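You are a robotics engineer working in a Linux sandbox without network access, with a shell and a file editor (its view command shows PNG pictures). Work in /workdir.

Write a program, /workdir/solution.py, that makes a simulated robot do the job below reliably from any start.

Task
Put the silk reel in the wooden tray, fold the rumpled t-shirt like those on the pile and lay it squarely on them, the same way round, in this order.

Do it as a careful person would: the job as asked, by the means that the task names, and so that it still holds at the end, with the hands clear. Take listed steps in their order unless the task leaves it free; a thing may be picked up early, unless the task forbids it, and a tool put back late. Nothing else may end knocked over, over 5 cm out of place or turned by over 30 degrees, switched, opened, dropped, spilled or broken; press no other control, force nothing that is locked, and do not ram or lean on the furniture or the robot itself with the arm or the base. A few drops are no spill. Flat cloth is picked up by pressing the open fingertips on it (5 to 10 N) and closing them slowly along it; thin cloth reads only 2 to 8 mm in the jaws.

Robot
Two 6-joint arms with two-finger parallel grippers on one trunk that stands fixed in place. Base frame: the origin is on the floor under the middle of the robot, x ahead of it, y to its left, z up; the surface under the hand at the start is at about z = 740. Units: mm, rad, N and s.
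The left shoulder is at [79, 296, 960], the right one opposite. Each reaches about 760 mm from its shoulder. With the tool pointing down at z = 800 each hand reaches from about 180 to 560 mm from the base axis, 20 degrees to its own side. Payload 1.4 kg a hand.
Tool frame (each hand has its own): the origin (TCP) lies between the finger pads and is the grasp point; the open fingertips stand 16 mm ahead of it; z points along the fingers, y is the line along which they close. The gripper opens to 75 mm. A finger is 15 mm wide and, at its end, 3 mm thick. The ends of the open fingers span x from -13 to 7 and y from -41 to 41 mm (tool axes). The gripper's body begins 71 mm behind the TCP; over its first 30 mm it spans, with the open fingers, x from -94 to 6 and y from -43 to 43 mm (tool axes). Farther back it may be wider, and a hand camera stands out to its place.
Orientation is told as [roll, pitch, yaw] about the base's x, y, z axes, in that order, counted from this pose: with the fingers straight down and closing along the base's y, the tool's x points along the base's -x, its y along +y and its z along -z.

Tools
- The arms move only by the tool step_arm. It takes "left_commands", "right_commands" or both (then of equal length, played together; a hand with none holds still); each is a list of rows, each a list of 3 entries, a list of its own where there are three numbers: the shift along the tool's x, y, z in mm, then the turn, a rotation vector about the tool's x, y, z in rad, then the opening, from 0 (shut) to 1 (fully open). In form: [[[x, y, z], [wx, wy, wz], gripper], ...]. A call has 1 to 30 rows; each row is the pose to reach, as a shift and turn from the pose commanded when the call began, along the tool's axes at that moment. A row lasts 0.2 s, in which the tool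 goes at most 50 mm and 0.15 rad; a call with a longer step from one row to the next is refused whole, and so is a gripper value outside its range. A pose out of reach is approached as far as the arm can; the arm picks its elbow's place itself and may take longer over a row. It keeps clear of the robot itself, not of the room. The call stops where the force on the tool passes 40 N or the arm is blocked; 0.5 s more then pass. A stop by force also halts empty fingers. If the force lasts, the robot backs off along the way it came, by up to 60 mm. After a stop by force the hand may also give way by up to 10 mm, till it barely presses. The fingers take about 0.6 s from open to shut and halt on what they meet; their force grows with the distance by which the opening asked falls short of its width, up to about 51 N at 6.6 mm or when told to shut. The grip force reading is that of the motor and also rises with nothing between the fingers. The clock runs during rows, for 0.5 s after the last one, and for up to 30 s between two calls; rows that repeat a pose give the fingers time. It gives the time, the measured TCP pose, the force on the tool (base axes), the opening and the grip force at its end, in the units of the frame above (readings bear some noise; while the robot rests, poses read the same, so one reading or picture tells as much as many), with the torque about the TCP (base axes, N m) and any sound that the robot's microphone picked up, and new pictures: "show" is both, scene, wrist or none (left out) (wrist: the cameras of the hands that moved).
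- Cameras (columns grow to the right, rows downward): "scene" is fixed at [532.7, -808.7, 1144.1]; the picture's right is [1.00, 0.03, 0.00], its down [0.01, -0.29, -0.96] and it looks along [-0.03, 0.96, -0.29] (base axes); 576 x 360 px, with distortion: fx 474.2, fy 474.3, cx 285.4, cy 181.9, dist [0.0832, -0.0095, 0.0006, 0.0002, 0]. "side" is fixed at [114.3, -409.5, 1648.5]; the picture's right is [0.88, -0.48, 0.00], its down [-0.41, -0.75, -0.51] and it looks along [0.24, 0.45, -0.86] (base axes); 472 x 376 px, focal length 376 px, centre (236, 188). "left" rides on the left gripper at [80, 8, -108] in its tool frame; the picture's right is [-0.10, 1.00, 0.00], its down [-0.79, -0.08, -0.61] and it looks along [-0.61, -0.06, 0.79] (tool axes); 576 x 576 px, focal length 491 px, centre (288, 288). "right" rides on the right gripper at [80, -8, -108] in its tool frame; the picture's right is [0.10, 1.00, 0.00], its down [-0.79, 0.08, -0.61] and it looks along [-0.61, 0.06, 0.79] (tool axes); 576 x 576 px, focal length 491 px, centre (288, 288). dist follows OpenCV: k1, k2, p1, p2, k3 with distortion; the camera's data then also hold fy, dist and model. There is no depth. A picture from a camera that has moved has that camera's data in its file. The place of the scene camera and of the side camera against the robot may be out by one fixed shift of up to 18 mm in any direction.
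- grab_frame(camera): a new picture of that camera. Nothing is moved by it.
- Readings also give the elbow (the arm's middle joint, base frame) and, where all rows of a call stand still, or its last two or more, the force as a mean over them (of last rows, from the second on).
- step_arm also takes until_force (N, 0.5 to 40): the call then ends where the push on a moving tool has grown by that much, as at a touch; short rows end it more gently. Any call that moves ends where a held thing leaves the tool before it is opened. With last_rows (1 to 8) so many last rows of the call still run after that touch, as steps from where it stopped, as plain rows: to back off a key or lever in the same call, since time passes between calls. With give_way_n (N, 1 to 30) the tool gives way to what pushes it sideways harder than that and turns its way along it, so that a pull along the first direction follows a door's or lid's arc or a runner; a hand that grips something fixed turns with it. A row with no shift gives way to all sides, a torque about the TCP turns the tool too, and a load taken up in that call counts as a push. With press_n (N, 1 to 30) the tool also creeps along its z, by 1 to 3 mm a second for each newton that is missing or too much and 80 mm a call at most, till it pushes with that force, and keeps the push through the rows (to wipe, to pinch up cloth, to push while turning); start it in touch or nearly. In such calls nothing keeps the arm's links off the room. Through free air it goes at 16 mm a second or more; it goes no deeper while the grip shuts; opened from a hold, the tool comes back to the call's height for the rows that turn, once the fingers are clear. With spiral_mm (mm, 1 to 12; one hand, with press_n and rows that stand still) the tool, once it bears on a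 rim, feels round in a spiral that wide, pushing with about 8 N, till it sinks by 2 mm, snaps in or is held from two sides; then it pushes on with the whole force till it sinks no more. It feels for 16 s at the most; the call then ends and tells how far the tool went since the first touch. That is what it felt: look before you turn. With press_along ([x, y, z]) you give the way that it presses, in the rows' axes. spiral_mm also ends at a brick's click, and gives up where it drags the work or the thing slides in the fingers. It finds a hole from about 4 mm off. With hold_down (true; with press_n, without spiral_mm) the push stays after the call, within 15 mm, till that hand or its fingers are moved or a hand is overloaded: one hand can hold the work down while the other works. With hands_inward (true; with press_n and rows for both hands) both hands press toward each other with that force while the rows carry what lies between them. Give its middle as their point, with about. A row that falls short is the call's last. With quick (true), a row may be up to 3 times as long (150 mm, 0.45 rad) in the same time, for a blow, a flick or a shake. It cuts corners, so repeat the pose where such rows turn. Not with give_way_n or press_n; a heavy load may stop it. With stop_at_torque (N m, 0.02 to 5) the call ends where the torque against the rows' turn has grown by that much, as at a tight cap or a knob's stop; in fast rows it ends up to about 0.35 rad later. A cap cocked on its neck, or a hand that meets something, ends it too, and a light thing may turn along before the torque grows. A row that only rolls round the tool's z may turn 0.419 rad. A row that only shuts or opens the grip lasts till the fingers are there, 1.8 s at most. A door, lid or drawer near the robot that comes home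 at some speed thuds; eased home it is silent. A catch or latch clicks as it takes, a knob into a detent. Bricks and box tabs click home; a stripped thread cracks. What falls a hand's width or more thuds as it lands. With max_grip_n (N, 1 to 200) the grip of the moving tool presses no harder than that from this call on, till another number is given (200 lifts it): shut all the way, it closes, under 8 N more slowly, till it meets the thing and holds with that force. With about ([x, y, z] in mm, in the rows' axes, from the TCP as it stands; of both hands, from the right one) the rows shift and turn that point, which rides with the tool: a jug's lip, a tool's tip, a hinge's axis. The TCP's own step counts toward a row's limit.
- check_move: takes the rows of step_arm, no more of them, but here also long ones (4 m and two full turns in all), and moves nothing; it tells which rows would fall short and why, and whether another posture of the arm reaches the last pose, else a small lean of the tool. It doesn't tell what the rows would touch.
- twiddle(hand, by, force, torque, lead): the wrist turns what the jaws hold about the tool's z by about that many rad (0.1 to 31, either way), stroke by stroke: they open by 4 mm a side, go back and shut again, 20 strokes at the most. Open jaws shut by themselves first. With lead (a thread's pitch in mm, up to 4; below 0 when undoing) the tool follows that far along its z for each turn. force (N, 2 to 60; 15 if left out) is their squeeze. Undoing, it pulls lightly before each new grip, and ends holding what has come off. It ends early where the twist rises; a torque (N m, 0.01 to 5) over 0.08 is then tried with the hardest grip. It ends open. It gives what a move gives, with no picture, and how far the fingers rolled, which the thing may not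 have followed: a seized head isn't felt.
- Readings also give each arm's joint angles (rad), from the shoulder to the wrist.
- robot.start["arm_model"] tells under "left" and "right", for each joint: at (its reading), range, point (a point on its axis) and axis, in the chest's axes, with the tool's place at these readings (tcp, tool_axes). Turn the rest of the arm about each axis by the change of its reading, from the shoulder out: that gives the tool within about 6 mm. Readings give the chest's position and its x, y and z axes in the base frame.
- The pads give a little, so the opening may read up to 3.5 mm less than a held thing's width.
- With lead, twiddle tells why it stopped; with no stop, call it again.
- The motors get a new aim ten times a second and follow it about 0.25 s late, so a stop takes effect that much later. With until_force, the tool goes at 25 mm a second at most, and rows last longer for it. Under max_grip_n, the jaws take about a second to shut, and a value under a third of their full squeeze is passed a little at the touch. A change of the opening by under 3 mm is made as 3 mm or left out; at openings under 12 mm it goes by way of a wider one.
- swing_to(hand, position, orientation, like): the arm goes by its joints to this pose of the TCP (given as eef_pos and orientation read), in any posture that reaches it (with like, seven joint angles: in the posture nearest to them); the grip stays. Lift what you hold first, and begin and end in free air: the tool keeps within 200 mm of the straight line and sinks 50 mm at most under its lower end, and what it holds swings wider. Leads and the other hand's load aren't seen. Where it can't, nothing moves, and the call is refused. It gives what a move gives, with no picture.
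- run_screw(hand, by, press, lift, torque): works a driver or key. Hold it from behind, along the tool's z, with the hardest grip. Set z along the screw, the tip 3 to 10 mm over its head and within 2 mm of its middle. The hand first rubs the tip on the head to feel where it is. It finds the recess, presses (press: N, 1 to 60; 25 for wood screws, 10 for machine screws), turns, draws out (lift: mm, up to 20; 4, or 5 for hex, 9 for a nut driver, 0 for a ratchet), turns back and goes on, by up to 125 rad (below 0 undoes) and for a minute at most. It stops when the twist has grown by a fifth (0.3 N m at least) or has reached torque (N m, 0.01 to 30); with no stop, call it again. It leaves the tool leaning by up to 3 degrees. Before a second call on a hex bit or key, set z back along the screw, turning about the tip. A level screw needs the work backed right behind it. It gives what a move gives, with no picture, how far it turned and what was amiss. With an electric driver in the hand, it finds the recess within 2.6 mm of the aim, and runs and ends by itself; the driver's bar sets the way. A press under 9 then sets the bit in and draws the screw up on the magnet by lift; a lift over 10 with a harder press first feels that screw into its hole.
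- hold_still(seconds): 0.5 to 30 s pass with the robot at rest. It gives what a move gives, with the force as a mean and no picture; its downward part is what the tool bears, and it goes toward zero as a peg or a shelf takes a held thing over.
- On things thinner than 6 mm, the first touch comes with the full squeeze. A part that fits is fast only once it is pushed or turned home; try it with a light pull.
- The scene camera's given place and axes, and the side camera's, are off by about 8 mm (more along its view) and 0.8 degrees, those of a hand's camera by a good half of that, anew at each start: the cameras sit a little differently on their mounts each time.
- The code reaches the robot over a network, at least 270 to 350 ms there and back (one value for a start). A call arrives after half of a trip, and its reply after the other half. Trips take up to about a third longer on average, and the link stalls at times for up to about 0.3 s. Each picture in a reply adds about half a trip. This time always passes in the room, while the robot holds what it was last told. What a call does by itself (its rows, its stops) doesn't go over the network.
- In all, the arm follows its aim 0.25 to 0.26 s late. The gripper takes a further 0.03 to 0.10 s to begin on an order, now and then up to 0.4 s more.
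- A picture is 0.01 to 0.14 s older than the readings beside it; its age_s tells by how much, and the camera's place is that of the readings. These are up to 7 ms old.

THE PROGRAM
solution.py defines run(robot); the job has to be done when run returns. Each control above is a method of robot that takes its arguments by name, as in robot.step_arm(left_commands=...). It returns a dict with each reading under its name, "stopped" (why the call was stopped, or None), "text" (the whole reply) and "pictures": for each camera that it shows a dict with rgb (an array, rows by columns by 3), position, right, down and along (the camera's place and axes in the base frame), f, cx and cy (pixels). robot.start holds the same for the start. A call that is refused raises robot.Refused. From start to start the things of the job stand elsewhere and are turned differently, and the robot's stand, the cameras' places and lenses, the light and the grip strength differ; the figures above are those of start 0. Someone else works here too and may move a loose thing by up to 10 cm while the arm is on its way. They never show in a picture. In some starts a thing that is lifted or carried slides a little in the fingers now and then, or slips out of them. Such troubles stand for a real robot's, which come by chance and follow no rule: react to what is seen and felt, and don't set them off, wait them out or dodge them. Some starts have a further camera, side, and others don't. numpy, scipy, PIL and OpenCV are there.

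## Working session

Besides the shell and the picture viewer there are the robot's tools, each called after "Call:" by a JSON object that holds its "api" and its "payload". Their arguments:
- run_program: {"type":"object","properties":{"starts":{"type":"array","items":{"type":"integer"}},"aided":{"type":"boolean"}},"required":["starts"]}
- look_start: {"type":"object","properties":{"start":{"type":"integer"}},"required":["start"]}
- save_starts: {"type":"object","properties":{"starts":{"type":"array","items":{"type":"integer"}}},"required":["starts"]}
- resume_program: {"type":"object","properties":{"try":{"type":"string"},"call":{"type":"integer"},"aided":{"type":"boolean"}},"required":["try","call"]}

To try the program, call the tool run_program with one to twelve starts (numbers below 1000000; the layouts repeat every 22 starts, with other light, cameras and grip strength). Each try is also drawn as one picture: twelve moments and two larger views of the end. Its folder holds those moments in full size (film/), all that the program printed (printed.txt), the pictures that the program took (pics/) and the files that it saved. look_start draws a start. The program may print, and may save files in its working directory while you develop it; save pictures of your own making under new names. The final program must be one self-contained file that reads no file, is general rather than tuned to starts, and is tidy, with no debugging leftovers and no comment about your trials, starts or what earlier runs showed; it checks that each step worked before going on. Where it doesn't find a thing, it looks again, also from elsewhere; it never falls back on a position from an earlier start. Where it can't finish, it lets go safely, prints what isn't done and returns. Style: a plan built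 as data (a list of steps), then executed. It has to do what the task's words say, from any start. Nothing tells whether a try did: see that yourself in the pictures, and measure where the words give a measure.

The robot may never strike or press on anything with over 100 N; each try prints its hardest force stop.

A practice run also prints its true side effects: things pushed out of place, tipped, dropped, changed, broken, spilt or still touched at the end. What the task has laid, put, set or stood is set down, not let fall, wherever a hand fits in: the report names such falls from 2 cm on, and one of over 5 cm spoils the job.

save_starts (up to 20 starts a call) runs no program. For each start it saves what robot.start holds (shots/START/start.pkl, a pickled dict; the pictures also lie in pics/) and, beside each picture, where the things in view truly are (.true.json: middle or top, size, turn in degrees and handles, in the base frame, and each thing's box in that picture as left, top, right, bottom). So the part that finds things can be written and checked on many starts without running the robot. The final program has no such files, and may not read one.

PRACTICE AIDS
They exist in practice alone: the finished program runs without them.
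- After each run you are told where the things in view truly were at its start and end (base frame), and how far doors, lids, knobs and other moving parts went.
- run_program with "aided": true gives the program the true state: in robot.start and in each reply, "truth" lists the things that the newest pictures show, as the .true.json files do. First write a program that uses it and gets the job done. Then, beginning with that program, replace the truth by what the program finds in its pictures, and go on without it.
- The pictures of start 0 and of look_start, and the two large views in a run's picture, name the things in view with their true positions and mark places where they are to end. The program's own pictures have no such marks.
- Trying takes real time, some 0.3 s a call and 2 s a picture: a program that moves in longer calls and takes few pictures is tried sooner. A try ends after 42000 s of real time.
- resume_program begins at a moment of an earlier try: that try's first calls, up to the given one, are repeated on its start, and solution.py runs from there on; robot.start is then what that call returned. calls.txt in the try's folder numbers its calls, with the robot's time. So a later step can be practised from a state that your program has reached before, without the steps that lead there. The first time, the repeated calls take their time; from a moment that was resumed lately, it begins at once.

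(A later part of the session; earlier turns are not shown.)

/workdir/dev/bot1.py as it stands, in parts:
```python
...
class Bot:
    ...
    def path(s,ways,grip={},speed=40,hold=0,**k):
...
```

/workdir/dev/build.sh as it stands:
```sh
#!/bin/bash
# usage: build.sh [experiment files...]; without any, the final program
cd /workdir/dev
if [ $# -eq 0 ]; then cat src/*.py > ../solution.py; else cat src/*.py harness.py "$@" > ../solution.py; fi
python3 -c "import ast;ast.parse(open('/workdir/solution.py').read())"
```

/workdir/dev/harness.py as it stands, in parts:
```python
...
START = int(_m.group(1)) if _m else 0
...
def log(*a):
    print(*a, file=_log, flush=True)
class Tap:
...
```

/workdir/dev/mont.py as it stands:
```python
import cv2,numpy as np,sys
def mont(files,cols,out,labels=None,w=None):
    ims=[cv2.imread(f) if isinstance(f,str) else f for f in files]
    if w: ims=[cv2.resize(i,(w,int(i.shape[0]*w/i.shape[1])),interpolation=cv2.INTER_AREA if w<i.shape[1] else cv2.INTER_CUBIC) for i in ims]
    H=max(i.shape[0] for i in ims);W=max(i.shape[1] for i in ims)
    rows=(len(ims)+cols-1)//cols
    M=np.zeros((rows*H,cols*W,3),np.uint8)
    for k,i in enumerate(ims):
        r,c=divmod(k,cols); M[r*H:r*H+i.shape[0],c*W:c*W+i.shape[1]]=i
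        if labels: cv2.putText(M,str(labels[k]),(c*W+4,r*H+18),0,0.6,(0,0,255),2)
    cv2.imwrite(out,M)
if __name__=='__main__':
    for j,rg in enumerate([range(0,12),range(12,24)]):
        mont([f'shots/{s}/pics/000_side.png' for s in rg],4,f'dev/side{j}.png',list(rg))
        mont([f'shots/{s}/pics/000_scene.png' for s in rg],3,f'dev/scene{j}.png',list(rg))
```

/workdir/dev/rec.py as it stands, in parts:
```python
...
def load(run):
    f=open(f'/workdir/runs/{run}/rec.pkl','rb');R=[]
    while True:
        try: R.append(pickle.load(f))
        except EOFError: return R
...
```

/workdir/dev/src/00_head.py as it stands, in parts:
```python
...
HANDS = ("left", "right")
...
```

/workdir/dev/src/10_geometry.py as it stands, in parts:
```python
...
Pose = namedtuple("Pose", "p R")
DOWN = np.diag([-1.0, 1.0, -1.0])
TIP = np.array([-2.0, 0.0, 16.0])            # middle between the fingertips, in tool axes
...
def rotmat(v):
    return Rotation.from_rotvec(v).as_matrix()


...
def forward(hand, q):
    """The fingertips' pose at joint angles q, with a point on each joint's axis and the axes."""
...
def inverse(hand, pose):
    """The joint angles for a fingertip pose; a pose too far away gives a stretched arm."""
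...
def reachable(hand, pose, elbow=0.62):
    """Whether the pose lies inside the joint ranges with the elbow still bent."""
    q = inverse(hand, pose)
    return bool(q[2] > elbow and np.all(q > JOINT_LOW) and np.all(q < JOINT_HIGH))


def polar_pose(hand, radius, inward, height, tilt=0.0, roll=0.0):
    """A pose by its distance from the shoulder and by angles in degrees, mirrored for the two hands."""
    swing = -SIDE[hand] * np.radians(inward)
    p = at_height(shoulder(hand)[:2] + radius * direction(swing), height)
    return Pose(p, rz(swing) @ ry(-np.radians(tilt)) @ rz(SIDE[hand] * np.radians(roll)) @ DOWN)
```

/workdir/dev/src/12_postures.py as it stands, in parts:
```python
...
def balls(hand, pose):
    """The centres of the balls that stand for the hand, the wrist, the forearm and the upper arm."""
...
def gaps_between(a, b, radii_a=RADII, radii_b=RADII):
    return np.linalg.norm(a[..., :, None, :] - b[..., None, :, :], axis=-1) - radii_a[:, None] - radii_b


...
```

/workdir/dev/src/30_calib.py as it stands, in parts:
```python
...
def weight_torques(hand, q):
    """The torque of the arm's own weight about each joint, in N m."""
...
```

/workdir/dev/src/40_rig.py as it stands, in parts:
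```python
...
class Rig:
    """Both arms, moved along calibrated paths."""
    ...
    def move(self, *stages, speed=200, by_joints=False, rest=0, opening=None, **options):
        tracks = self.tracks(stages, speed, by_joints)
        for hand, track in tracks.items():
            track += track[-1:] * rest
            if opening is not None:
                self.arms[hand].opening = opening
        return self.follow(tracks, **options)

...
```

View /workdir/dev/t.png

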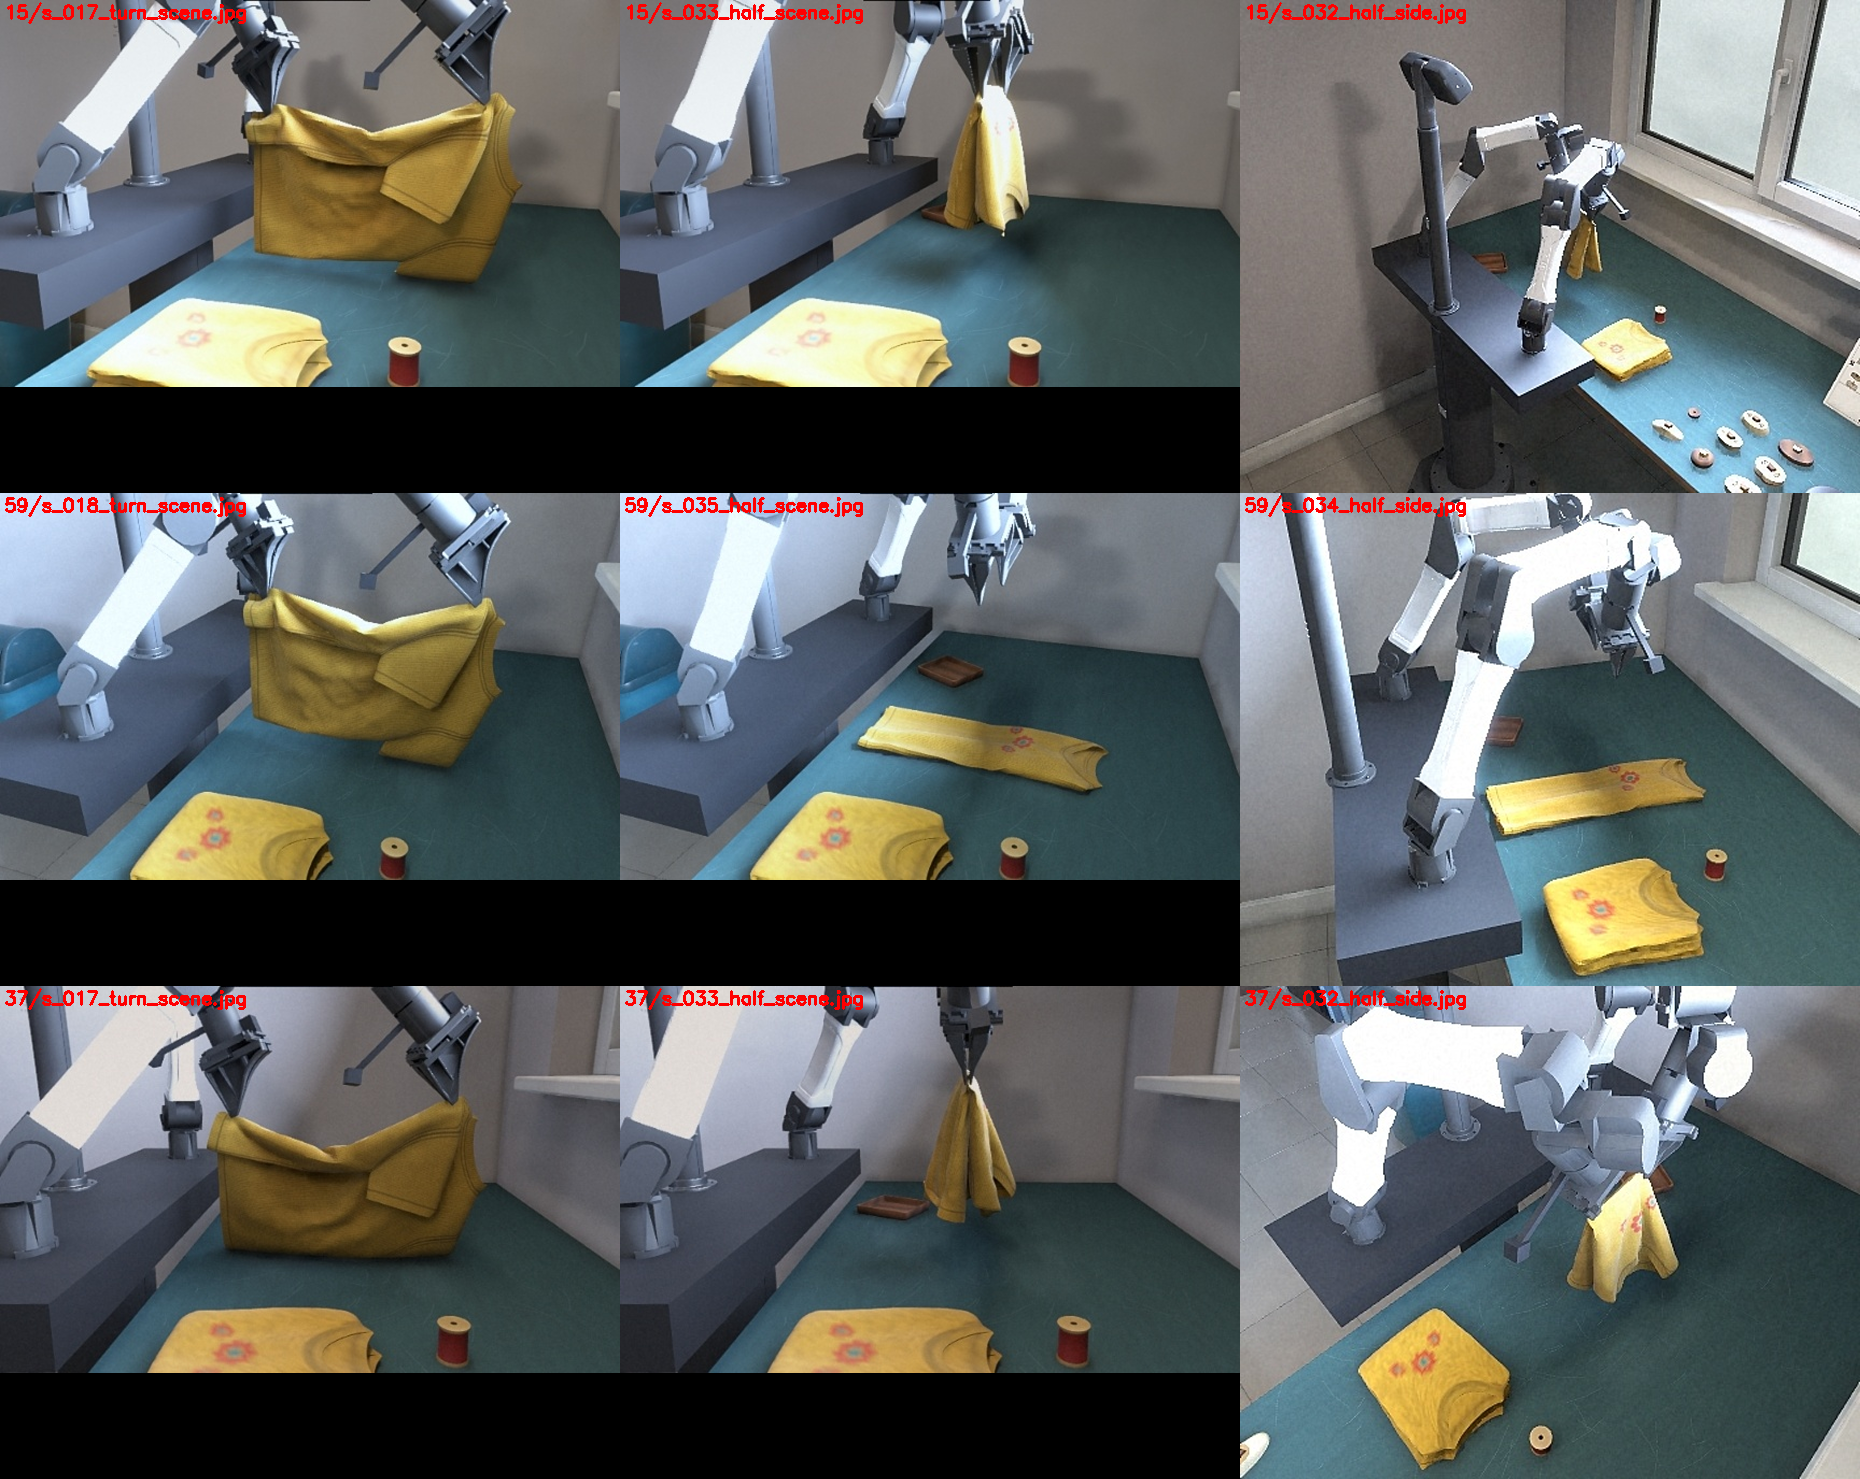

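```bash
cd /workdir/dev && cat rec.py col.py fitcol2.py fitcol3.py fake.py; ls ../runs; head -c 1500 ../runs/008_start15/calls.txt
```

```text
import glob,pickle,time,sys,os
exec(''.join(open(f).read() for f in sorted(glob.glob('/workdir/dev/src/[0-8]*.py'))))
np.set_printoptions(precision=2,suppress=True,linewidth=170)
from mont import mont
def load(run):
    f=open(f'/workdir/runs/{run}/rec.pkl','rb');R=[]
    while True:
        try: R.append(pickle.load(f))
        except EOFError: return R
def decoded(r):
    r=dict(r);r['pictures']={n:{**p,'rgb':cv2.imdecode(p['rgb'],1)} for n,p in r['pictures'].items()};return r
class Fake: pass
class Replay:
    def __init__(s,run,n=8):
        s.R=load(run);f=Fake();f.start=decoded(s.R[0][2]);s.rig=Rig(f)
        if os.path.exists(f'/workdir/runs/{run}/cal.pkl'):
            for h,(e,c) in pickle.load(open(f'/workdir/runs/{run}/cal.pkl','rb')).items(): s.rig.arms[h].errors,s.rig.arms[h].clear=e,c
        else: calibrate(s.rig.arms,s.views(range(n)))
    def views(s,idx):
        V=[]
        for i in idx:
            if 'left_eef_pos' in s.R[i][2]: s.rig.reply=decoded(s.R[i][2]);V+=s.rig.views()
        return V
def ortho(views,x0,x1,y0,y1,step=1.0,h=2.0,grid=50):
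    size=(int((x1-x0)/step),int((y1-y0)/step));acc=np.zeros(size[::-1]+(3,),'f4');W=np.zeros(size[::-1],'f4')
    for v in views:
        d=v.depths(h);w=cv2.distanceTransform(np.pad(v.arm.clear[1:-1,1:-1],1),cv2.DIST_L2,3).clip(0,40)/40*(300/d)**4
        w=v.warp(w.astype('f4'),(x0,y0),size,step,h)**2;acc+=v.warp(v.rgb,(x0,y0),size,step,h)*w[...,None];W+=w
    im=(acc/(W[...,None]+1e-12)).astype('u1')[...,::-1].transpose(1,0,2)[::-1,::-1].copy()
    if grid:
        for x in range(int(np.ceil(x0/grid)*grid),x1,grid):
            r=int((x1-x)/step)-1;im[r,::4]=255;cv2.putText(im,str(x),(2,r-2),0,.4,(255,255,255))
        for y in range(int(np.ceil(y0/grid)*grid),y1,grid):
            c=int((y1-y)/step)-1;im[::4,c]=255;cv2.putText(im,str(y),(c+2,12),0,.4,(255,255,255))
    return im
from vis import *
import json
ims=[]
for s in range(40):
    st=pickle.load(open(f'/workdir/shots/{s}/start.pkl','rb'))
    for h in ('left','right'):
        b=cv2.GaussianBlur(st['pictures'][h]['rgb'],(0,0),1).astype('f4')+4
        r,g,bl=b[...,0],b[...,1],b[...,2]
        a=np.log(r/g)[:190].ravel();c=np.log(g/bl)[:190].ravel()
        H=np.histogram2d(c,a,bins=(150,150),range=((-.6,1.9),(-1.2,1.3)))[0]
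        ims.append(H)
H=np.log1p(np.array(ims)).mean(0)[::-1];H=(H/H.max())**.5*255
im=cv2.applyColorMap(cv2.resize(H.astype('u1'),(900,900),interpolation=0),cv2.COLORMAP_JET)
for v in np.arange(-1,1.3,.2): x=int((v+1.2)/2.5*900);cv2.line(im,(x,0),(x,900),(255,255,255));cv2.putText(im,'%.1f'%v,(x,890),0,.5,(255,255,255))
for v in np.arange(-.4,1.9,.2): y=900-int((v+.6)/2.5*900);cv2.line(im,(0,y),(900,y),(255,255,255));cv2.putText(im,'%.1f'%v,(0,y),0,.5,(255,255,255))
crops=[]
for s in range(40):
    st=pickle.load(open(f'/workdir/shots/{s}/start.pkl','rb'))
    for h in ('left','right'):
        for t in json.load(open(f'/workdir/shots/{s}/pics/000_{h}.true.json'))['things']:
            if 'box' in t and t['name'] in('silk reel','wooden tray'):
                x0,y0,x1,y1=t['box'];c=st['pictures'][h]['rgb'][max(y0-8,0):y1+8,max(x0-8,0):x1+8,::-1]
                if min(c.shape[:2])>45: crops.append(cv2.resize(c,(112,112)))
mont(crops[:64],8,'t2.png');c=cv2.imread('t2.png');mont([im,c],2,'t.png')
from rec import *
D=pickle.load(open('col.pkl','rb'))
def frames(h,p):
    p=Pose(*p);q=inverse(h,p);t,pts,ax=forward(h,q);Rf=rz(q[0])@ry(q[1]+q[2]-np.pi/2);return np.r_[t.p-t.R@TIP,t.R.ravel(),pts[1:5].ravel(),ax[4],Rf[:,0]]
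A=[];ya=[];B=[];yb=[]
for tr,f,w in D:
    if f==1: continue
    if len(tr)==2 and w in('ok','the arm would meet the other arm'):
        rows=[(23,0)] if f is None else [(f-2,0),(f-1,1)]
        for i,y in rows: A.append([frames(h,tr[h][i]) for h in HANDS]);ya.append(y)
    if len(tr)==1:
        h=list(tr)[0]
        for i,y in ([(23,0)] if f is None else [(f-2,0),(f-1,1)]): B.append(frames(h,tr[h][i]));yb.append(y)
A,B,ya,yb=map(np.array,(A,B,ya,yb))
T0=np.array([[-5,25,0,10],[-5,35,-78,12],[-80,35,-78,14],[-44,0,-110,30],[-44,0,-166,30],[80,0,-108,12],[20,0,-112,6]],float)
def spheres(F,x):
    T=x[:28].reshape(7,4).copy();T[3:,1]=0;T=np.vstack([T,T[:3]*[1,-1,1,1]]);R=F[:,3:12].reshape(-1,3,3);J=F[:,12:24].reshape(-1,4,3);ax=F[:,24:27];fx=F[:,27:30]
    P=F[:,None,:3]+np.einsum('nij,kj->nki',R,T[:,:3])
    L=[J[:,3]+ax*x[35],J[:,3]+ax*x[37],J[:,2]]+[J[:,2]-fx*s for s in(45,90,135,180,225)]+[J[:,0]+(J[:,1]-J[:,0])*s for s in (0,.2,.4,.6,.8,1)]
    return np.concatenate([P,np.stack(L,1)],1),np.r_[T[:,3],x[36],x[38],x[28],[x[29]]*5,[x[30]]*6]
def gapA(x,who=False):
    (a,r),(b,_)=spheres(A[:,0],x),spheres(A[:,1],x)
    g=np.linalg.norm(a[:,:,None]-b[:,None],axis=3)-r[:,None]-r
    return np.sort(np.unravel_index(g.reshape(len(g),-1).argmin(1),g.shape[1:]),0).T if who else g.min((1,2))
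def gapB(x):
    a,r=spheres(B,x);t=a[:,:12]
    box=np.hypot(np.maximum(t[...,0]-x[31],0),np.maximum(np.maximum(t[...,2]-x[32],x[33]-t[...,2]),0))-r[:12]
    own=(np.linalg.norm(t[:,:,None]-a[:,None,18:],axis=3)-r[:12,None]-x[34]).min(2)
    return np.minimum(box,own).min(1)
x0=np.r_[T0.ravel(),32,25,30,170,870,820,40,55,32,100,30]
def res(d):
    x=x0+d-100;g=np.r_[gapA(x),gapB(x)];y=np.r_[ya,yb]
    return np.r_[np.where(y==1,np.maximum(g+1,0),np.minimum(g-1,0)),(x-x0)*.4]
x=x0+least_squares(res,x0*0+100,diff_step=3e-3,max_nfev=60).x-100
print(x[:28].reshape(7,4).round(),x[28:].round())
for n,g,y in(('arms',gapA(x),ya),('body',gapB(x),yb)):
    print(n,'colliding gap pct',np.percentile(g[y==1],[5,50,90,95,99,100]),'free',np.percentile(g[y==0],[0,1,5,10,50]))
import collections;print(collections.Counter(map(tuple,gapA(x,True)[ya==1].tolist())).most_common(25))
from rec import *
import re
src=open('fitcol2.py').read();exec(src[src.index('def frames'):src.index('A=[]')]);exec(src[src.index('T0='):src.index('def gapA')])
x=np.r_[T0.ravel(),45,40,40,170,870,820,40,50,40,90,40]
def gap(hp,op,h):
    (a,r),(b,_)=spheres(frames(h,hp)[None],x),spheres(frames(OTHER[h],op)[None],x)
    return (np.linalg.norm(a[:,:,None]-b[:,None],axis=3)-r[:,None]-r).min()
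S=pickle.load(open('../runs/007_start0/samples.pkl','rb'))+pickle.load(open('../runs/007_start1/samples.pkl','rb'))
G={h:[] for h in HANDS};n=0
for tr,c,t in S:
    for m in re.finditer(r'(left|right) hand would fall short: row (\d+)[^(]*\(row \d+: ([^;]*);',t):
        h,i=m[1],int(m[2])-1
        if 'other' in m[3] and i>0:
            o=OTHER[h];G[h].append([gap(tr[h][i],p,h) for p in (c[o],tr[o][i],tr[o][-1])])
            if n<6: print(t);n+=1
for h in HANDS: print(h,len(G[h]));print(np.percentile(G[h],[2,10,25,50,75,90,98],axis=0).T)
# dry run: ideal robot, pictures replayed; only to catch coding errors
import sys,os,pickle,numpy as np,json,glob
from scipy.spatial.transform import Rotation as Rot
s=int(sys.argv[1]);d=f'/tmp/dry_start{s}';os.makedirs(d,exist_ok=True);os.chdir(d)
if os.path.exists('log.txt'): os.remove('log.txt')
st=pickle.load(open(f'/workdir/shots/{s%22}/start.pkl','rb'));st['truth']=json.load(open(f'/workdir/shots/{s%22}/pics/000_side.true.json'))['things']
D=np.diag([-1.,1,-1])
class R:
    class Refused(Exception): pass
    start=st
    def __init__(s): s.r=dict(st)
    def step_arm(s,**k):
        r=dict(s.r);r['pictures']={}
        for h in('left','right'):
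            if h+'_commands' in k:
                rows=k[h+'_commands'];assert 1<=len(rows)<=30
                a=np.array([[0,0,0]]+[x[0] for x in rows]);assert np.linalg.norm(np.diff(a,axis=0),axis=1).max()<=50,('step',a)
                w=Rot.from_rotvec([[0,0,0]]+[x[1] for x in rows]);assert (w[:-1].inv()*w[1:]).magnitude().max()<=.15,'turn'
                assert all(0<=x[2]<=1 for x in rows)
                A=Rot.from_euler('xyz',r[h+'_orientation']).as_matrix()@D
                r[h+'_eef_pos']=list(np.array(r[h+'_eef_pos'])+A@rows[-1][0]);r[h+'_orientation']=list(Rot.from_matrix(A@w[-1].as_matrix()@D).as_euler('xyz'))
                r[h+'_gripper_width']=max(3,rows[-1][2]*75)
                if k.get('show')=='wrist':
                    p=st['pictures'][h];A0=Rot.from_euler('xyz',st[h+'_orientation']).as_matrix()@D;A=Rot.from_euler('xyz',r[h+'_orientation']).as_matrix()@D;T=A@A0.T
                    q=dict(p,position=np.array(r[h+'_eef_pos'])+T@(p['position']-st[h+'_eef_pos']),right=T@p['right'],down=T@p['down'],along=T@p['along'])
                    sys.path.insert(0,'/workdir/dev');from vis import project;import cv2
                    u,v=np.meshgrid(np.arange(576)-287.5,np.arange(576)-287.5);dd=u[...,None]*q['right']+v[...,None]*q['down']+491.1*q['along']
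                    P=q['position']+dd*((742-q['position'][2])/np.minimum(dd[...,2:],-1));c=st['pictures']['side'];a,b=project(c,P)
                    q['rgb']=cv2.remap(c['rgb'],a.astype('f4'),b.astype('f4'),1);r['pictures'][h]=q
        s.r=r;return r
    def grab_frame(s,camera): return {'pictures':{camera:st['pictures'][camera]},'text':'','stopped':None}
    def hold_still(s,seconds): return dict(s.r,pictures={})
g={};exec(compile(open('/workdir/solution.py').read(),'solution.py','exec'),g);g['calibrate']=lambda *a:999;g['find_fingers']=None
_A=g['Arm'].__init__
def init(s,h):
    _A(s,h);import cv2;s.clear=np.zeros((576,576),'u1');cv2.fillPoly(s.clear,[np.array(g['CLEAR_OF_GRIPPER'])],1);s.clear[:]=1
g['Arm'].__init__=init
g['run'](R())
003_start0
004_start15
005_start15
005_start19
005_start2
005_start3
005_start37
005_start9
006_start103
006_start125
006_start15
006_start16
006_start37
006_start38
006_start59
006_start60
006_start81
006_start82
007_start0
007_start1
007_start103
007_start125
007_start15
007_start16
007_start37
007_start38
007_start59
007_start60
007_start81
008_start0
008_start103
008_start15
008_start16
008_start37
008_start38
008_start59
008_start6
008_start60
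008_start81
1 2.5 s step_arm
2 4.5 s step_arm
3 6.9 s step_arm
4 10.4 s step_arm
5 12.8 s step_arm
6 15.4 s step_arm
7 17.4 s step_arm
8 23.0 s step_arm
9 24.8 s step_arm
10 28.8 s step_arm
11 30.7 s step_arm
12 33.2 s step_arm
13 33.5 s grab_frame
14 34.0 s grab_frame
15 35.5 s step_arm
16 35.8 s grab_frame
17 36.3 s grab_frame
18 41.0 s step_arm
19 41.3 s grab_frame
20 42.7 s step_arm
21 44.0 s step_arm
22 45.5 s step_arm
23 48.5 s step_arm
24 50.3 s step_arm
25 52.5 s step_arm
26 53.3 s grab_frame
27 56.4 s step_arm
28 58.2 s step_arm
29 67.5 s step_arm
30 69.3 s step_arm
31 72.7 s step_arm
32 73.1 s grab_frame
33 73.5 s grab_frame
34 74.8 s step_arm
35 75.1 s grab_frame
36 75.6 s grab_frame
37 77.1 s step_arm
38 77.4 s grab_frame
39 78.8 s step_arm
40 80.2 s step_arm
41 81.4 s step_arm
42 85.2 s step_arm
43 87.4 s step_arm
44 88.1 s grab_frame
45 88.6 s grab_frame
```

```bash
cd /workdir/dev && cat > tfail.py <<'E'
from rec import *
import re
names=['fing','r1','r2','r3','r4','bar1','bar2','stalk','cam','m55','m106']+['fa%d'%i for i in range(6)]+['ua%d'%i for i in range(6)]
def reading(r,h):
    R=Rotation.from_euler('xyz',r[h+'_orientation']).as_matrix()@DOWN
    return Pose(np.array(r[h+'_eef_pos'])+R@TIP,R)
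for run in sorted(glob.glob('../runs/008_*')):
    for n,(name,k,r) in enumerate(load(os.path.basename(run))):
        keys=[a for a in r if 'out of reach' in a]
        if not keys: continue
        P={h:reading(r,h) for h in HANDS}
        g=gaps_between(balls('left',P['left']),balls('right',P['right']));i,j=np.unravel_index(g.argmin(),g.shape)
        print(run[12:],n,keys[0][:5],r[keys[0]].split(':')[1][:22],'gap %.0f'%g.min(),names[i],names[j],inverse(keys[0].split()[0],P[keys[0].split()[0]]))
E
python3 tfail.py
```

```text
start0 15 left   the arm would meet th gap 31 m106 fa4 [-1.21  0.31  1.08  1.4   0.43  0.88]
start0 18 left   the arm would meet th gap 30 m106 fa4 [-1.2   0.29  1.14  1.38  0.41  0.88]
start103 12 left   the arm would meet th gap 17 m106 fa4 [-1.1   0.23  1.55  1.11  0.34  0.88]
start103 15 left   the arm would meet th gap 20 m106 fa4 [-1.15  0.23  1.44  1.17  0.38  0.89]
start103 18 left   the arm would meet th gap 35 m106 fa3 [-0.94  0.58  1.45  1.17 -0.1   0.9 ]
start15 12 left   the arm would meet th gap 19 m106 fa4 [-1.11  0.22  1.56  1.1   0.35  0.88]
start15 15 left   the arm would meet th gap 24 m106 fa4 [-1.16  0.22  1.44  1.16  0.39  0.88]
start15 21 left   the arm would meet th gap 27 fa0 ua5 [-1.05  0.94  1.21  1.06 -0.08  0.99]
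start15 24 right  joint 4 at its end (1 gap 75 r4 r3 [ 0.43  0.71  0.91  1.52 -0.04 -0.08]
start15 34 right  joint 4 at its end (1 gap 17 r4 r3 [0.39 0.49 0.93 1.53 0.42 1.06]
start15 37 right  joint 4 at its end (1 gap 7 r4 r3 [0.36 0.49 0.97 1.53 0.39 1.1 ]
start16 8 left   the arm would meet th gap 47 m106 fa3 [-0.97  0.78  1.16  1.2  -0.01  0.7 ]
start16 12 left   the arm would meet th gap 25 m106 ua5 [-0.99  0.57  1.41  1.09  0.07  1.03]
start16 15 left   the arm would meet th gap 22 m106 ua5 [-1.03  0.53  1.39  1.12  0.14  1.03]
start16 18 right  the arm would meet th gap 25 m106 fa1 [ 0.61  0.94  0.73  0.7  -0.34 -0.35]
start37 12 left   the arm would meet th gap 13 m106 fa4 [-1.05  0.25  1.57  1.12  0.24  0.87]
start37 15 left   the arm would meet th gap 15 m106 fa4 [-1.1   0.25  1.48  1.17  0.29  0.88]
start37 21 left   the arm would meet th gap 30 fa0 ua5 [-1.06  0.9   1.27  1.03 -0.07  1.01]
start37 24 right  joint 4 at its end (1 gap 77 r4 r3 [ 0.42  0.72  0.9   1.52 -0.04 -0.09]
start37 34 right  joint 4 at its end (1 gap 20 r4 r3 [0.34 0.47 0.99 1.51 0.45 1.11]
start37 37 right  joint 4 at its end (1 gap 14 r4 r3 [0.32 0.47 0.98 1.52 0.44 1.13]
start38 12 left   the arm would meet th gap 30 m106 fa3 [-0.99  0.55  1.39  1.11  0.09  1.02]
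start38 15 left   the arm would meet th gap 24 m106 ua5 [-1.04  0.52  1.36  1.15  0.15  1.03]
start38 18 right  the arm would meet th gap 17 m106 fa1 [ 0.66  1.03  0.7   0.61 -0.38 -0.38]
start38 21 left   the arm would meet th gap 17 m106 fa1 [-0.78  0.37  1.71  1.14 -0.13  0.85]
start38 34 right  joint 4 at its end (1 gap 1 r4 r3 [0.39 0.51 0.87 1.48 0.29 1.2 ]
start38 37 right  joint 4 at its end (1 gap 2 r4 r3 [0.34 0.48 0.94 1.49 0.26 1.26]
start59 13 left   the arm would meet th gap 18 m106 fa4 [-1.1   0.23  1.55  1.11  0.34  0.87]
start59 16 left   the arm would meet th gap 28 m106 fa4 [-1.18  0.27  1.33  1.22  0.41  0.89]
start59 19 left   the arm would meet th gap 27 fa0 ua5 [-1.04  0.95  1.28  0.93 -0.06  0.98]
start59 22 left   the arm would meet th gap 34 fa0 ua5 [-1.04  0.92  1.26  1.01 -0.07  0.99]
start59 36 right  joint 4 at its end (1 gap 21 r4 r3 [0.4  0.49 0.94 1.53 0.37 1.06]
start59 39 right  joint 4 at its end (1 gap 9 r4 r3 [0.37 0.49 0.98 1.53 0.35 1.1 ]
start6 8 left   the arm would meet th gap -22 m106 bar2 [-0.65  0.32  1.81  1.17 -0.02  0.16]
start6 9 right  the arm would meet th gap -17 m106 bar1 [ 0.71  0.76  1.1   0.98 -0.24 -0.31]
start6 10 right  the arm would meet th gap -20 m106 bar2 [ 0.71  0.77  1.11  0.95 -0.25 -0.31]
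start6 12 right  the arm would meet th gap -18 m106 bar1 [ 0.72  0.82  1.09  0.86 -0.28 -0.37]
start6 36 right  joint 4 at its end (1 gap 78 r4 r3 [0.69 0.63 0.7  1.53 0.24 0.82]
start6 39 right  joint 4 at its end (1 gap 82 r4 r3 [0.58 0.53 0.89 1.53 0.18 0.98]
start60 12 left   the arm would meet th gap 29 m106 ua5 [-1.    0.54  1.41  1.12  0.08  1.02]
start60 15 left   the arm would meet th gap 26 m106 ua5 [-1.02  0.52  1.4   1.15  0.12  1.03]
start60 18 left   the arm would meet th gap 11 m106 ua5 [-1.02  0.54  1.65  0.89 -0.01  1.08]
start60 21 left   the arm would meet th gap 14 m106 ua5 [-1.02  0.54  1.6   0.98 -0.01  1.08]
start60 34 right  joint 4 at its end (1 gap 36 r4 r3 [0.32 0.43 1.01 1.5  0.18 1.28]
start60 37 right  joint 4 at its end (1 gap 40 r4 r3 [0.2  0.4  1.08 1.5  0.11 1.43]
start81 12 left   the arm would meet th gap 10 m106 fa4 [-1.06  0.24  1.57  1.08  0.3   0.85]
start81 15 left   the arm would meet th gap 17 m106 fa4 [-1.08  0.24  1.53  1.11  0.31  0.86]
start81 18 right  the arm would meet th gap 27 fa0 ua5 [ 0.37  1.23  0.69  0.86 -0.13 -0.33]
start81 21 left   the arm would meet th gap 26 fa0 ua5 [-1.02  0.98  1.21  0.99 -0.08  0.97]
start81 37 right  joint 4 at its end (1 gap 69 r4 r3 [-0.45  0.52  1.15  1.52  0.52  1.58]
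start81 40 right  joint 4 at its end (1 gap 73 r4 r3 [-0.48  0.48  1.16  1.52  0.59  1.56]
```

```bash
cd /workdir/dev && cat > exp7.py <<'E'
def run(robot):
    tap = Tap(robot); rig = Rig(tap); rng = np.random.default_rng(START); D = []
    for h in HANDS: rig.arms[h].errors[:] = 0
    for h in HANDS:
        p = polar_pose(h, 300, 0, 230)
        rig.reply = tap.swing_to(hand=h, position=(p.p - p.R @ TIP).tolist(), orientation=Rotation.from_matrix(p.R @ DOWN).as_euler('xyz').tolist())
        rig.arms[h].commanded = p
        log(rig.reply['text'])
    def rec(kind):
        for h in HANDS:
            r = rig.reply
            D.append((kind, h, inverse(h, rig.arms[h].commanded), inverse(h, rig.reading(h)), np.array(r[h + '_joint angles']), np.array(r[h + '_force']), np.array(r[h + '_moment'])))
    rec('swing')
    for i in range(70):
        goals = {}
        for h in HANDS:
            while True:
                if i % 2:
                    a = rig.arms[h].commanded; p = Pose(a.p + rng.normal(0, 14, 3), a.R @ rotmat(rng.normal(0, .04, 3)))
                else:
                    r = rng.uniform(260, 660); p = polar_pose(h, r, rng.uniform(-5, 14), rng.uniform(110, 300), rng.uniform(-10, 25) + max(r - 430, 0) * .22, rng.uniform(-70, 70))
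                    p = Pose(p.p, rotmat(rng.normal(0, .15, 3)) @ p.R)
                if reachable(h, p, .7) and p.p[2] > 835 and inverse(h, p)[3] < 1.4: break
            goals[h] = p
        if rig.move(goals, by_joints=True, rest=2): log('STOP'); break
        rec('free')
    pickle.dump(D, open('D.pkl', 'wb'))
E
./build.sh exp7.py && python3 - <<'E'
import pickle
s=pickle.load(open('/workdir/shots/0/start.pkl','rb'));print(s.keys())
E
```

```text
dict_keys(['stopped', 'text', 't', 'left_eef_pos', 'left_orientation', 'left_force', 'left_moment', 'left_gripper_width', 'left_gripper_force', 'left_joint angles', 'left_elbow', 'right_eef_pos', 'right_orientation', 'right_force', 'right_moment', 'right_gripper_width', 'right_gripper_force', 'right_joint angles', 'right_elbow', 'chest position', 'chest axes', 'pictures', 'arm_model'])
```

Call:
{"api": "run_program", "payload": {"starts": [0,1,2,3], "aided": true}}

```text
start 0: the program ran to its end; ended at 173 s after 72 calls; force stops 0; side effects: none; picture: runs/009_start0/film.png
truly, at the start (base frame, mm): silk reel middle [666.0, -145.0, 761.0], turned -50.0 degrees; wooden tray top [285.0, 405.0, 744.0], turned -107.0 degrees; rumpled t-shirt middle [372.0, 119.0, 748.0], its own corners (two of the hem, then the upper outer ends) [[300.0, 270.0, 742.0], [173.0, 49.0, 742.0], [415.0, -121.0, 743.0], [429.0, 317.0, 741.0]], the middle of its top edge [547.0, 110.0, 742.0], 67% lying open; folded yellow t-shirt middle [338.0, -267.0, 771.0], turned -89.0 degrees; folded yellow t-shirt middle [349.0, -274.0, 750.0], turned -91.0 degrees; neck disc middle [319.0, -555.0, 744.0], turned -90.0 degrees; wooden tray middle [285.0, 405.0, 750.0], turned -107.0 degrees
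truly, at the end (base frame, mm): silk reel middle [666.0, -145.0, 761.0], turned -50.0 degrees; wooden tray top [285.0, 405.0, 744.0], turned -107.0 degrees; rumpled t-shirt middle [372.0, 119.0, 748.0], its own corners (two of the hem, then the upper outer ends) [[300.0, 270.0, 742.0], [173.0, 49.0, 742.0], [415.0, -121.0, 743.0], [429.0, 317.0, 741.0]], the middle of its top edge [547.0, 110.0, 742.0], 67% lying open; folded yellow t-shirt middle [338.0, -267.0, 771.0], turned -89.0 degrees; folded yellow t-shirt middle [349.0, -274.0, 750.0], turned -91.0 degrees; wooden tray middle [285.0, 405.0, 750.0], turned -107.0 degrees

start 1: the program ran to its end; ended at 172 s after 72 calls; force stops 0; side effects: none; picture: runs/009_start1/film.png
truly, at the start (base frame, mm): silk reel middle [574.0, -149.0, 761.0], turned 67.0 degrees; wooden tray top [288.0, 479.0, 744.0], turned -112.0 degrees; rumpled t-shirt middle [382.0, 200.0, 748.0], its own corners (two of the hem, then the upper outer ends) [[281.0, 334.0, 742.0], [202.0, 91.0, 742.0], [473.0, -26.0, 743.0], [398.0, 406.0, 741.0]], the middle of its top edge [555.0, 227.0, 742.0], 67% lying open; folded yellow t-shirt middle [338.0, -217.0, 771.0], turned -89.0 degrees; neck disc middle [319.0, -505.0, 744.0], turned -90.0 degrees; folded yellow t-shirt middle [349.0, -224.0, 750.0], turned -91.0 degrees; wooden tray middle [288.0, 479.0, 750.0], turned -112.0 degrees
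truly, at the end (base frame, mm): silk reel middle [574.0, -149.0, 761.0], turned 67.0 degrees; wooden tray top [288.0, 479.0, 744.0], turned -112.0 degrees; rumpled t-shirt middle [382.0, 200.0, 748.0], its own corners (two of the hem, then the upper outer ends) [[281.0, 334.0, 742.0], [202.0, 91.0, 742.0], [473.0, -26.0, 743.0], [398.0, 406.0, 741.0]], the middle of its top edge [555.0, 227.0, 742.0], 67% lying open; wooden tray middle [288.0, 479.0, 750.0], turned -112.0 degrees; folded yellow t-shirt middle [338.0, -217.0, 771.0], turned -89.0 degrees; folded yellow t-shirt middle [349.0, -224.0, 750.0], turned -91.0 degrees

start 2: the program ran to its end; ended at 176 s after 72 calls; force stops 0; side effects: none; picture: runs/009_start2/film.png
truly, at the start (base frame, mm): silk reel middle [514.0, -280.0, 761.0], turned -87.0 degrees; wooden tray top [375.0, 512.0, 744.0], turned -126.0 degrees; rumpled t-shirt middle [383.0, 158.0, 748.0], its own corners (two of the hem, then the upper outer ends) [[304.0, 306.0, 742.0], [188.0, 79.0, 742.0], [438.0, -79.0, 743.0], [431.0, 359.0, 741.0]], the middle of its top edge [559.0, 158.0, 742.0], 67% lying open; folded yellow t-shirt middle [338.0, -267.0, 771.0], turned -89.0 degrees; folded yellow t-shirt middle [349.0, -274.0, 750.0], turned -91.0 degrees; neck disc middle [319.0, -555.0, 744.0], turned -90.0 degrees; wooden tray middle [375.0, 512.0, 750.0], turned -126.0 degrees
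truly, at the end (base frame, mm): silk reel middle [514.0, -280.0, 761.0], turned -87.0 degrees; wooden tray top [375.0, 512.0, 744.0], turned -126.0 degrees; rumpled t-shirt middle [383.0, 158.0, 748.0], its own corners (two of the hem, then the upper outer ends) [[304.0, 306.0, 742.0], [188.0, 79.0, 742.0], [438.0, -79.0, 743.0], [431.0, 359.0, 741.0]], the middle of its top edge [559.0, 158.0, 742.0], 67% lying open; folded yellow t-shirt middle [338.0, -267.0, 771.0], turned -89.0 degrees; folded yellow t-shirt middle [349.0, -274.0, 750.0], turned -91.0 degrees

start 3: the program ran to its end; ended at 174 s after 72 calls; force stops 0; side effects: none; picture: runs/009_start3/film.png
truly, at the start (base frame, mm): silk reel middle [546.0, -187.0, 761.0], turned -90.0 degrees; wooden tray top [260.0, 352.0, 744.0], turned -127.0 degrees; rumpled t-shirt middle [408.0, 34.0, 748.0], its own corners (two of the hem, then the upper outer ends) [[295.0, 159.0, 742.0], [238.0, -90.0, 742.0], [519.0, -182.0, 743.0], [405.0, 241.0, 741.0]], the middle of its top edge [578.0, 77.0, 742.0], 67% lying open; folded yellow t-shirt middle [338.0, -367.0, 771.0], turned -89.0 degrees; folded yellow t-shirt middle [349.0, -374.0, 750.0], turned -91.0 degrees; wooden tray middle [260.0, 352.0, 750.0], turned -127.0 degrees
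truly, at the end (base frame, mm): silk reel middle [546.0, -187.0, 761.0], turned -90.0 degrees; wooden tray top [260.0, 352.0, 744.0], turned -127.0 degrees; rumpled t-shirt middle [408.0, 34.0, 748.0], its own corners (two of the hem, then the upper outer ends) [[295.0, 159.0, 742.0], [238.0, -90.0, 742.0], [519.0, -182.0, 743.0], [405.0, 241.0, 741.0]], the middle of its top edge [578.0, 77.0, 742.0], 67% lying open; folded yellow t-shirt middle [338.0, -367.0, 771.0], turned -89.0 degrees; folded yellow t-shirt middle [349.0, -374.0, 750.0], turned -91.0 degrees; wooden tray middle [260.0, 352.0, 750.0], turned -127.0 degrees
```

```bash
cd /workdir/dev && head -12 ../runs/009_start0/log.txt | cut -c1-400; cat > tsag.py <<'E'
from rec import *
np.set_printoptions(precision=4,suppress=True,linewidth=170)
for s in range(4):
    D=pickle.load(open(f'../runs/009_start{s}/D.pkl','rb'))
    for h in HANDS:
        d=[x for x in D if x[1]==h]
        qc=np.array([x[2] for x in d]);qr=np.array([x[3] for x in d]);e=qr-qc
        qj=np.array([x[4] for x in d])
        W=np.array([weight_torques(h,q) for q in qr]);tau=[]
        for x in d:
            t,P,A=forward(h,x[3]);tcp=t.p-t.R@TIP
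            tau.append(np.einsum('ij,ij->i',A,np.cross((tcp-P)/1000,x[5])+x[6]))
        tau=np.array(tau);dq=np.diff(qc,axis=0,prepend=qc[:1])
        print(s,h,'first',e[0])
        for j in range(6):
            k=np.polyfit(e[:,j],tau[:,j],1);big=np.abs(dq[:,j])>.04
            X=np.c_[np.ones(len(d)),W[:,j],np.sign(dq[:,j])][big];c=np.linalg.lstsq(X,e[big,j],rcond=None)[0]
            print('   j',j,'K %.1f %.2f res %.2f'%(k[0],k[1],np.std(np.polyval(k,e[:,j])-tau[:,j])),' const,weight,fric',c,'res %.4f'%np.std(X@c-e[big,j]),'std %.4f'%e[:,j].std(), 'Wmean %.2f'%W[:,j].mean()) if s<2 else 0
E
python3 tsag.py
```

```text
1 swing_to real 1 t 1.1   
t: 1.1
left_eef_pos: [358.4, 298.7, 990.3]
left_orientation: [-0.002, -0.016, 0.002]
left_force: [-3.3, -1.2, -1.4]
left_moment: [-0.01, 0.0, 0.05]
left_gripper_width: 75.0
left_gripper_force: 0.2
left_joint angles: [0.003, 0.257, 0.0, 1.492, 1.379, 1.569, 0.005]
left_elbow: [146.9, 300.0, 1214.9]
right_eef_pos: [299.4, -395.5, 954.4]
right_orientation: [-0.009, 0.012, -0.004]
0 left first [-0.0023 -0.0127 -0.0032 -0.0001  0.0001  0.0053]
   j 0 K 32.8 -0.04 res 0.30  const,weight,fric [-0.      0.     -0.0036] res 0.0022 std 0.0043 Wmean 0.00
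   j 1 K -3.0 0.04 res 0.49  const,weight,fric [-0.0014  0.0003 -0.013 ] res 0.0048 std 0.0132 Wmean 8.50
   j 2 K 64.8 -0.20 res 0.60  const,weight,fric [-0.0114  0.0025 -0.0105] res 0.0062 std 0.0116 Wmean 5.29
   j 3 K -18.1 -0.04 res 0.67  const,weight,fric [ 0.0006 -0.0001 -0.0078] res 0.0051 std 0.0086 Wmean 0.77
   j 4 K -0.6 -0.01 res 0.14  const,weight,fric [-0.0003  0.0113 -0.0065] res 0.0024 std 0.0074 Wmean 0.02
   j 5 K 5.7 0.00 res 0.08  const,weight,fric [-0.0002  0.     -0.0064] res 0.0030 std 0.0065 Wmean 0.00
0 right first [-0.0049 -0.0062  0.0059 -0.0017  0.002   0.0089]
   j 0 K 45.3 -0.05 res 0.27  const,weight,fric [-0.0004  0.     -0.0036] res 0.0024 std 0.0043 Wmean 0.00
   j 1 K -6.1 0.05 res 0.48  const,weight,fric [-0.0043  0.0008 -0.0141] res 0.0038 std 0.0136 Wmean 8.88
   j 2 K 77.6 0.13 res 0.77  const,weight,fric [ 0.007  -0.0015 -0.0083] res 0.0059 std 0.0094 Wmean 5.39
   j 3 K 1.8 0.01 res 0.80  const,weight,fric [-0.0005  0.0019 -0.0084] res 0.0060 std 0.0102 Wmean 0.86
   j 4 K -0.8 -0.03 res 0.12  const,weight,fric [ 0.0004  0.006  -0.0067] res 0.0026 std 0.0067 Wmean 0.01
   j 5 K 0.5 0.00 res 0.07  const,weight,fric [-0.0006  0.     -0.0063] res 0.0024 std 0.0064 Wmean 0.00
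1 left first [-0.0015 -0.0144  0.0111 -0.0017 -0.004   0.0065]
   j 0 K 42.4 -0.08 res 0.28  const,weight,fric [ 0.0021  0.     -0.0032] res 0.0030 std 0.0046 Wmean 0.00
   j 1 K -4.7 0.08 res 0.52  const,weight,fric [-0.0115  0.0015 -0.0162] res 0.0054 std 0.0154 Wmean 8.86
   j 2 K 53.9 -0.04 res 0.81  const,weight,fric [ 0.0211 -0.0037 -0.0087] res 0.0079 std 0.0112 Wmean 5.31
   j 3 K -17.1 0.00 res 0.74  const,weight,fric [ 0.0004  0.001  -0.0081] res 0.0069 std 0.0103 Wmean 0.74
   j 4 K -0.1 -0.00 res 0.12  const,weight,fric [-0.0007  0.0079 -0.0068] res 0.0028 std 0.0071 Wmean 0.02
   j 5 K 4.6 0.01 res 0.10  const,weight,fric [-0.0017  0.     -0.007 ] res 0.0030 std 0.0066 Wmean 0.00
1 right first [-0.0003 -0.0076  0.0089 -0.0014 -0.009   0.0073]
   j 0 K 41.5 -0.00 res 0.33  const,weight,fric [ 0.0006  0.     -0.0051] res 0.0023 std 0.0052 Wmean 0.00
   j 1 K -2.9 0.01 res 0.56  const,weight,fric [-0.0088  0.0011 -0.0142] res 0.0064 std 0.0138 Wmean 9.36
   j 2 K 43.3 -0.05 res 0.96  const,weight,fric [ 0.0164 -0.003  -0.0086] res 0.0082 std 0.0112 Wmean 5.55
   j 3 K -3.8 -0.05 res 0.84  const,weight,fric [-0.0003  0.0029 -0.0096] res 0.0058 std 0.0100 Wmean 1.02
   j 4 K -2.4 -0.01 res 0.16  const,weight,fric [-0.0015  0.0139 -0.0069] res 0.0030 std 0.0076 Wmean 0.03
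   j 5 K 3.6 0.01 res 0.09  const,weight,fric [-0.0001  0.     -0.0085] res 0.0028 std 0.0087 Wmean 0.00
2 left first [-0.0046 -0.0081  0.0108  0.0092 -0.0031  0.0096]
2 right first [-0.     -0.0082  0.0101 -0.0109 -0.007   0.003 ]
3 left first [-0.0027 -0.0129  0.0157 -0.0117  0.0051  0.0077]
3 right first [-0.0035 -0.0082  0.0093 -0.0052 -0.005   0.0075]
```

```bash
cd /workdir/dev && cat > tk.py <<'E'
from rec import *
np.set_printoptions(precision=3,suppress=True,linewidth=170)
def reading(r,h):
    R=Rotation.from_euler('xyz',r[h+'_orientation']).as_matrix()@DOWN
    return Pose(np.array(r[h+'_eef_pos'])+R@TIP,R)
E_=[];T_=[]
for run in sorted(glob.glob('../runs/00[678]_*')):
    R=load(os.path.basename(run));C={h:reading(R[0][2],h) for h in HANDS};ok=True
    for n,(name,k,r) in enumerate(R[1:]):
        if name!='step_arm': continue
        if any('out of reach' in a for a in r) or r['stopped'] or 'press_n' in k: break
        for h in HANDS:
            if h+'_commands' not in k: continue
            s,w,g=k[h+'_commands'][-1];c=C[h];Rn=c.R@rotmat(w);C[h]=Pose(c.p-c.R@TIP+c.R@s+Rn@TIP,Rn)
            p=reading(r,h)
            if p.p[2]-C[h].p[2]>14 and p.p[2]<750:
                q=inverse(h,p);t,P,A=forward(h,q);tcp=t.p-t.R@TIP
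                tau=np.einsum('ij,ij->i',A,np.cross((tcp-P)/1000,r[h+'_force'])+r[h+'_moment']);e=q-inverse(h,C[h])
                print(run[8:],n,h[0],e,tau,r[h+'_force']);E_.append(e);T_.append(tau)
E_,T_=np.array(E_),np.array(T_);print((E_*T_).sum(0)/(E_*E_).sum(0))
E
python3 tk.py
```

```text
006_start82 9 r [ 0.004 -0.023 -0.014  0.044 -0.006  0.009] [-0.649 -0.342  1.083  1.493 -0.24   0.293] [-5.8, -2.7, 3.2]Traceback (most recent call last):
  File "/workdir/dev/tk.py", line 8, in <module>
    R=load(os.path.basename(run));C={h:reading(R[0][2],h) for h in HANDS};ok=True
  File "/workdir/dev/rec.py", line 6, in load
    f=open(f'/workdir/runs/{run}/rec.pkl','rb');R=[]
FileNotFoundError: [Errno 2] No such file or directory: '/workdir/runs/007_start0/rec.pkl'
```

```bash
cd /workdir/dev && sed -i "s#glob.glob('../runs/00\[678\]_\*')#[os.path.dirname(f) for f in glob.glob('../runs/00[678]_*/rec.pkl')]#; s/if any('out of reach' in a for a in r) or r\['stopped'\] or 'press_n' in k: break/if any('out of reach' in a for a in r) or r['stopped'] or 'press_n' in k: break/" tk.py && python3 tk.py
```

```text
006_start82 9 r [ 0.004 -0.023 -0.014  0.044 -0.006  0.009] [-0.649 -0.342  1.083  1.493 -0.24   0.293] [-5.8, -2.7, 3.2]
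008_start0 9 l [ 0.001 -0.043 -0.022  0.062 -0.017 -0.   ] [ 0.056 -2.73  -1.061  0.807 -0.26  -0.046] [0.4, 0.2, 10.9]
008_start0 9 r [ 0.004 -0.042 -0.04   0.029 -0.012  0.003] [ 0.486 -3.151 -1.124  0.461  0.06   0.086] [-3.1, -1.3, 7.0]
008_start103 9 l [ 0.001 -0.049 -0.019  0.059 -0.009 -0.005] [ 0.406 -3.812 -1.613  0.658 -0.1   -0.013] [0.5, 1.2, 12.3]
008_start103 9 r [ 0.001 -0.054 -0.011  0.    -0.007  0.002] [ 0.401 -4.051 -2.075 -0.184  0.015 -0.014] [-0.8, 0.4, 7.7]
008_start15 9 l [ 0.002 -0.053 -0.02   0.061 -0.005 -0.002] [ 0.083 -2.935 -0.224  1.339 -0.243 -0.075] [-2.2, 3.2, 11.4]
008_start15 9 r [ 0.003 -0.053 -0.019 -0.005 -0.012  0.004] [ 0.155 -3.174 -0.742  0.854 -0.124  0.095] [-5.0, -2.4, 7.8]
008_start37 9 l [ 0.003 -0.052 -0.024  0.062 -0.009 -0.006] [ 0.12  -3.992 -1.017  1.182 -0.266 -0.044] [-1.6, 2.6, 14.0]
008_start37 9 r [ 0.004 -0.055 -0.018 -0.001 -0.014  0.003] [ 0.009 -3.375 -1.079  0.538 -0.163  0.096] [-3.7, -2.0, 7.7]
008_start38 9 l [ 0.002 -0.046 -0.027  0.058 -0.002 -0.003] [ 0.02  -2.944 -0.831  0.793 -0.196 -0.091] [-1.0, 2.0, 8.2]
008_start38 9 r [ 0.002 -0.05  -0.012  0.029 -0.004  0.004] [-0.245 -3.364 -1.227  0.451 -0.162  0.099] [-2.5, -1.4, 7.6]
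008_start60 9 l [ 0.002 -0.053 -0.019  0.051 -0.01  -0.002] [-0.351 -3.118 -0.527  1.218 -0.335 -0.08 ] [-2.4, 2.7, 9.5]
008_start60 9 r [ 0.003 -0.047 -0.026  0.037 -0.006  0.002] [ 0.078 -3.38  -0.709  1.097 -0.058  0.133] [-5.1, -1.7, 8.7]
008_start81 9 l [ 0.002 -0.053 -0.023  0.06  -0.007 -0.003] [ 0.251 -3.97  -1.583  0.746 -0.154  0.008] [-0.1, 1.2, 12.9]
008_start81 9 r [ 0.004 -0.048 -0.031  0.012 -0.014  0.004] [-0.145 -2.906 -0.597  0.853 -0.205  0.148] [-4.6, -2.8, 7.3]
[ 1.068 66.198 37.348 18.148 15.076 23.273]
```

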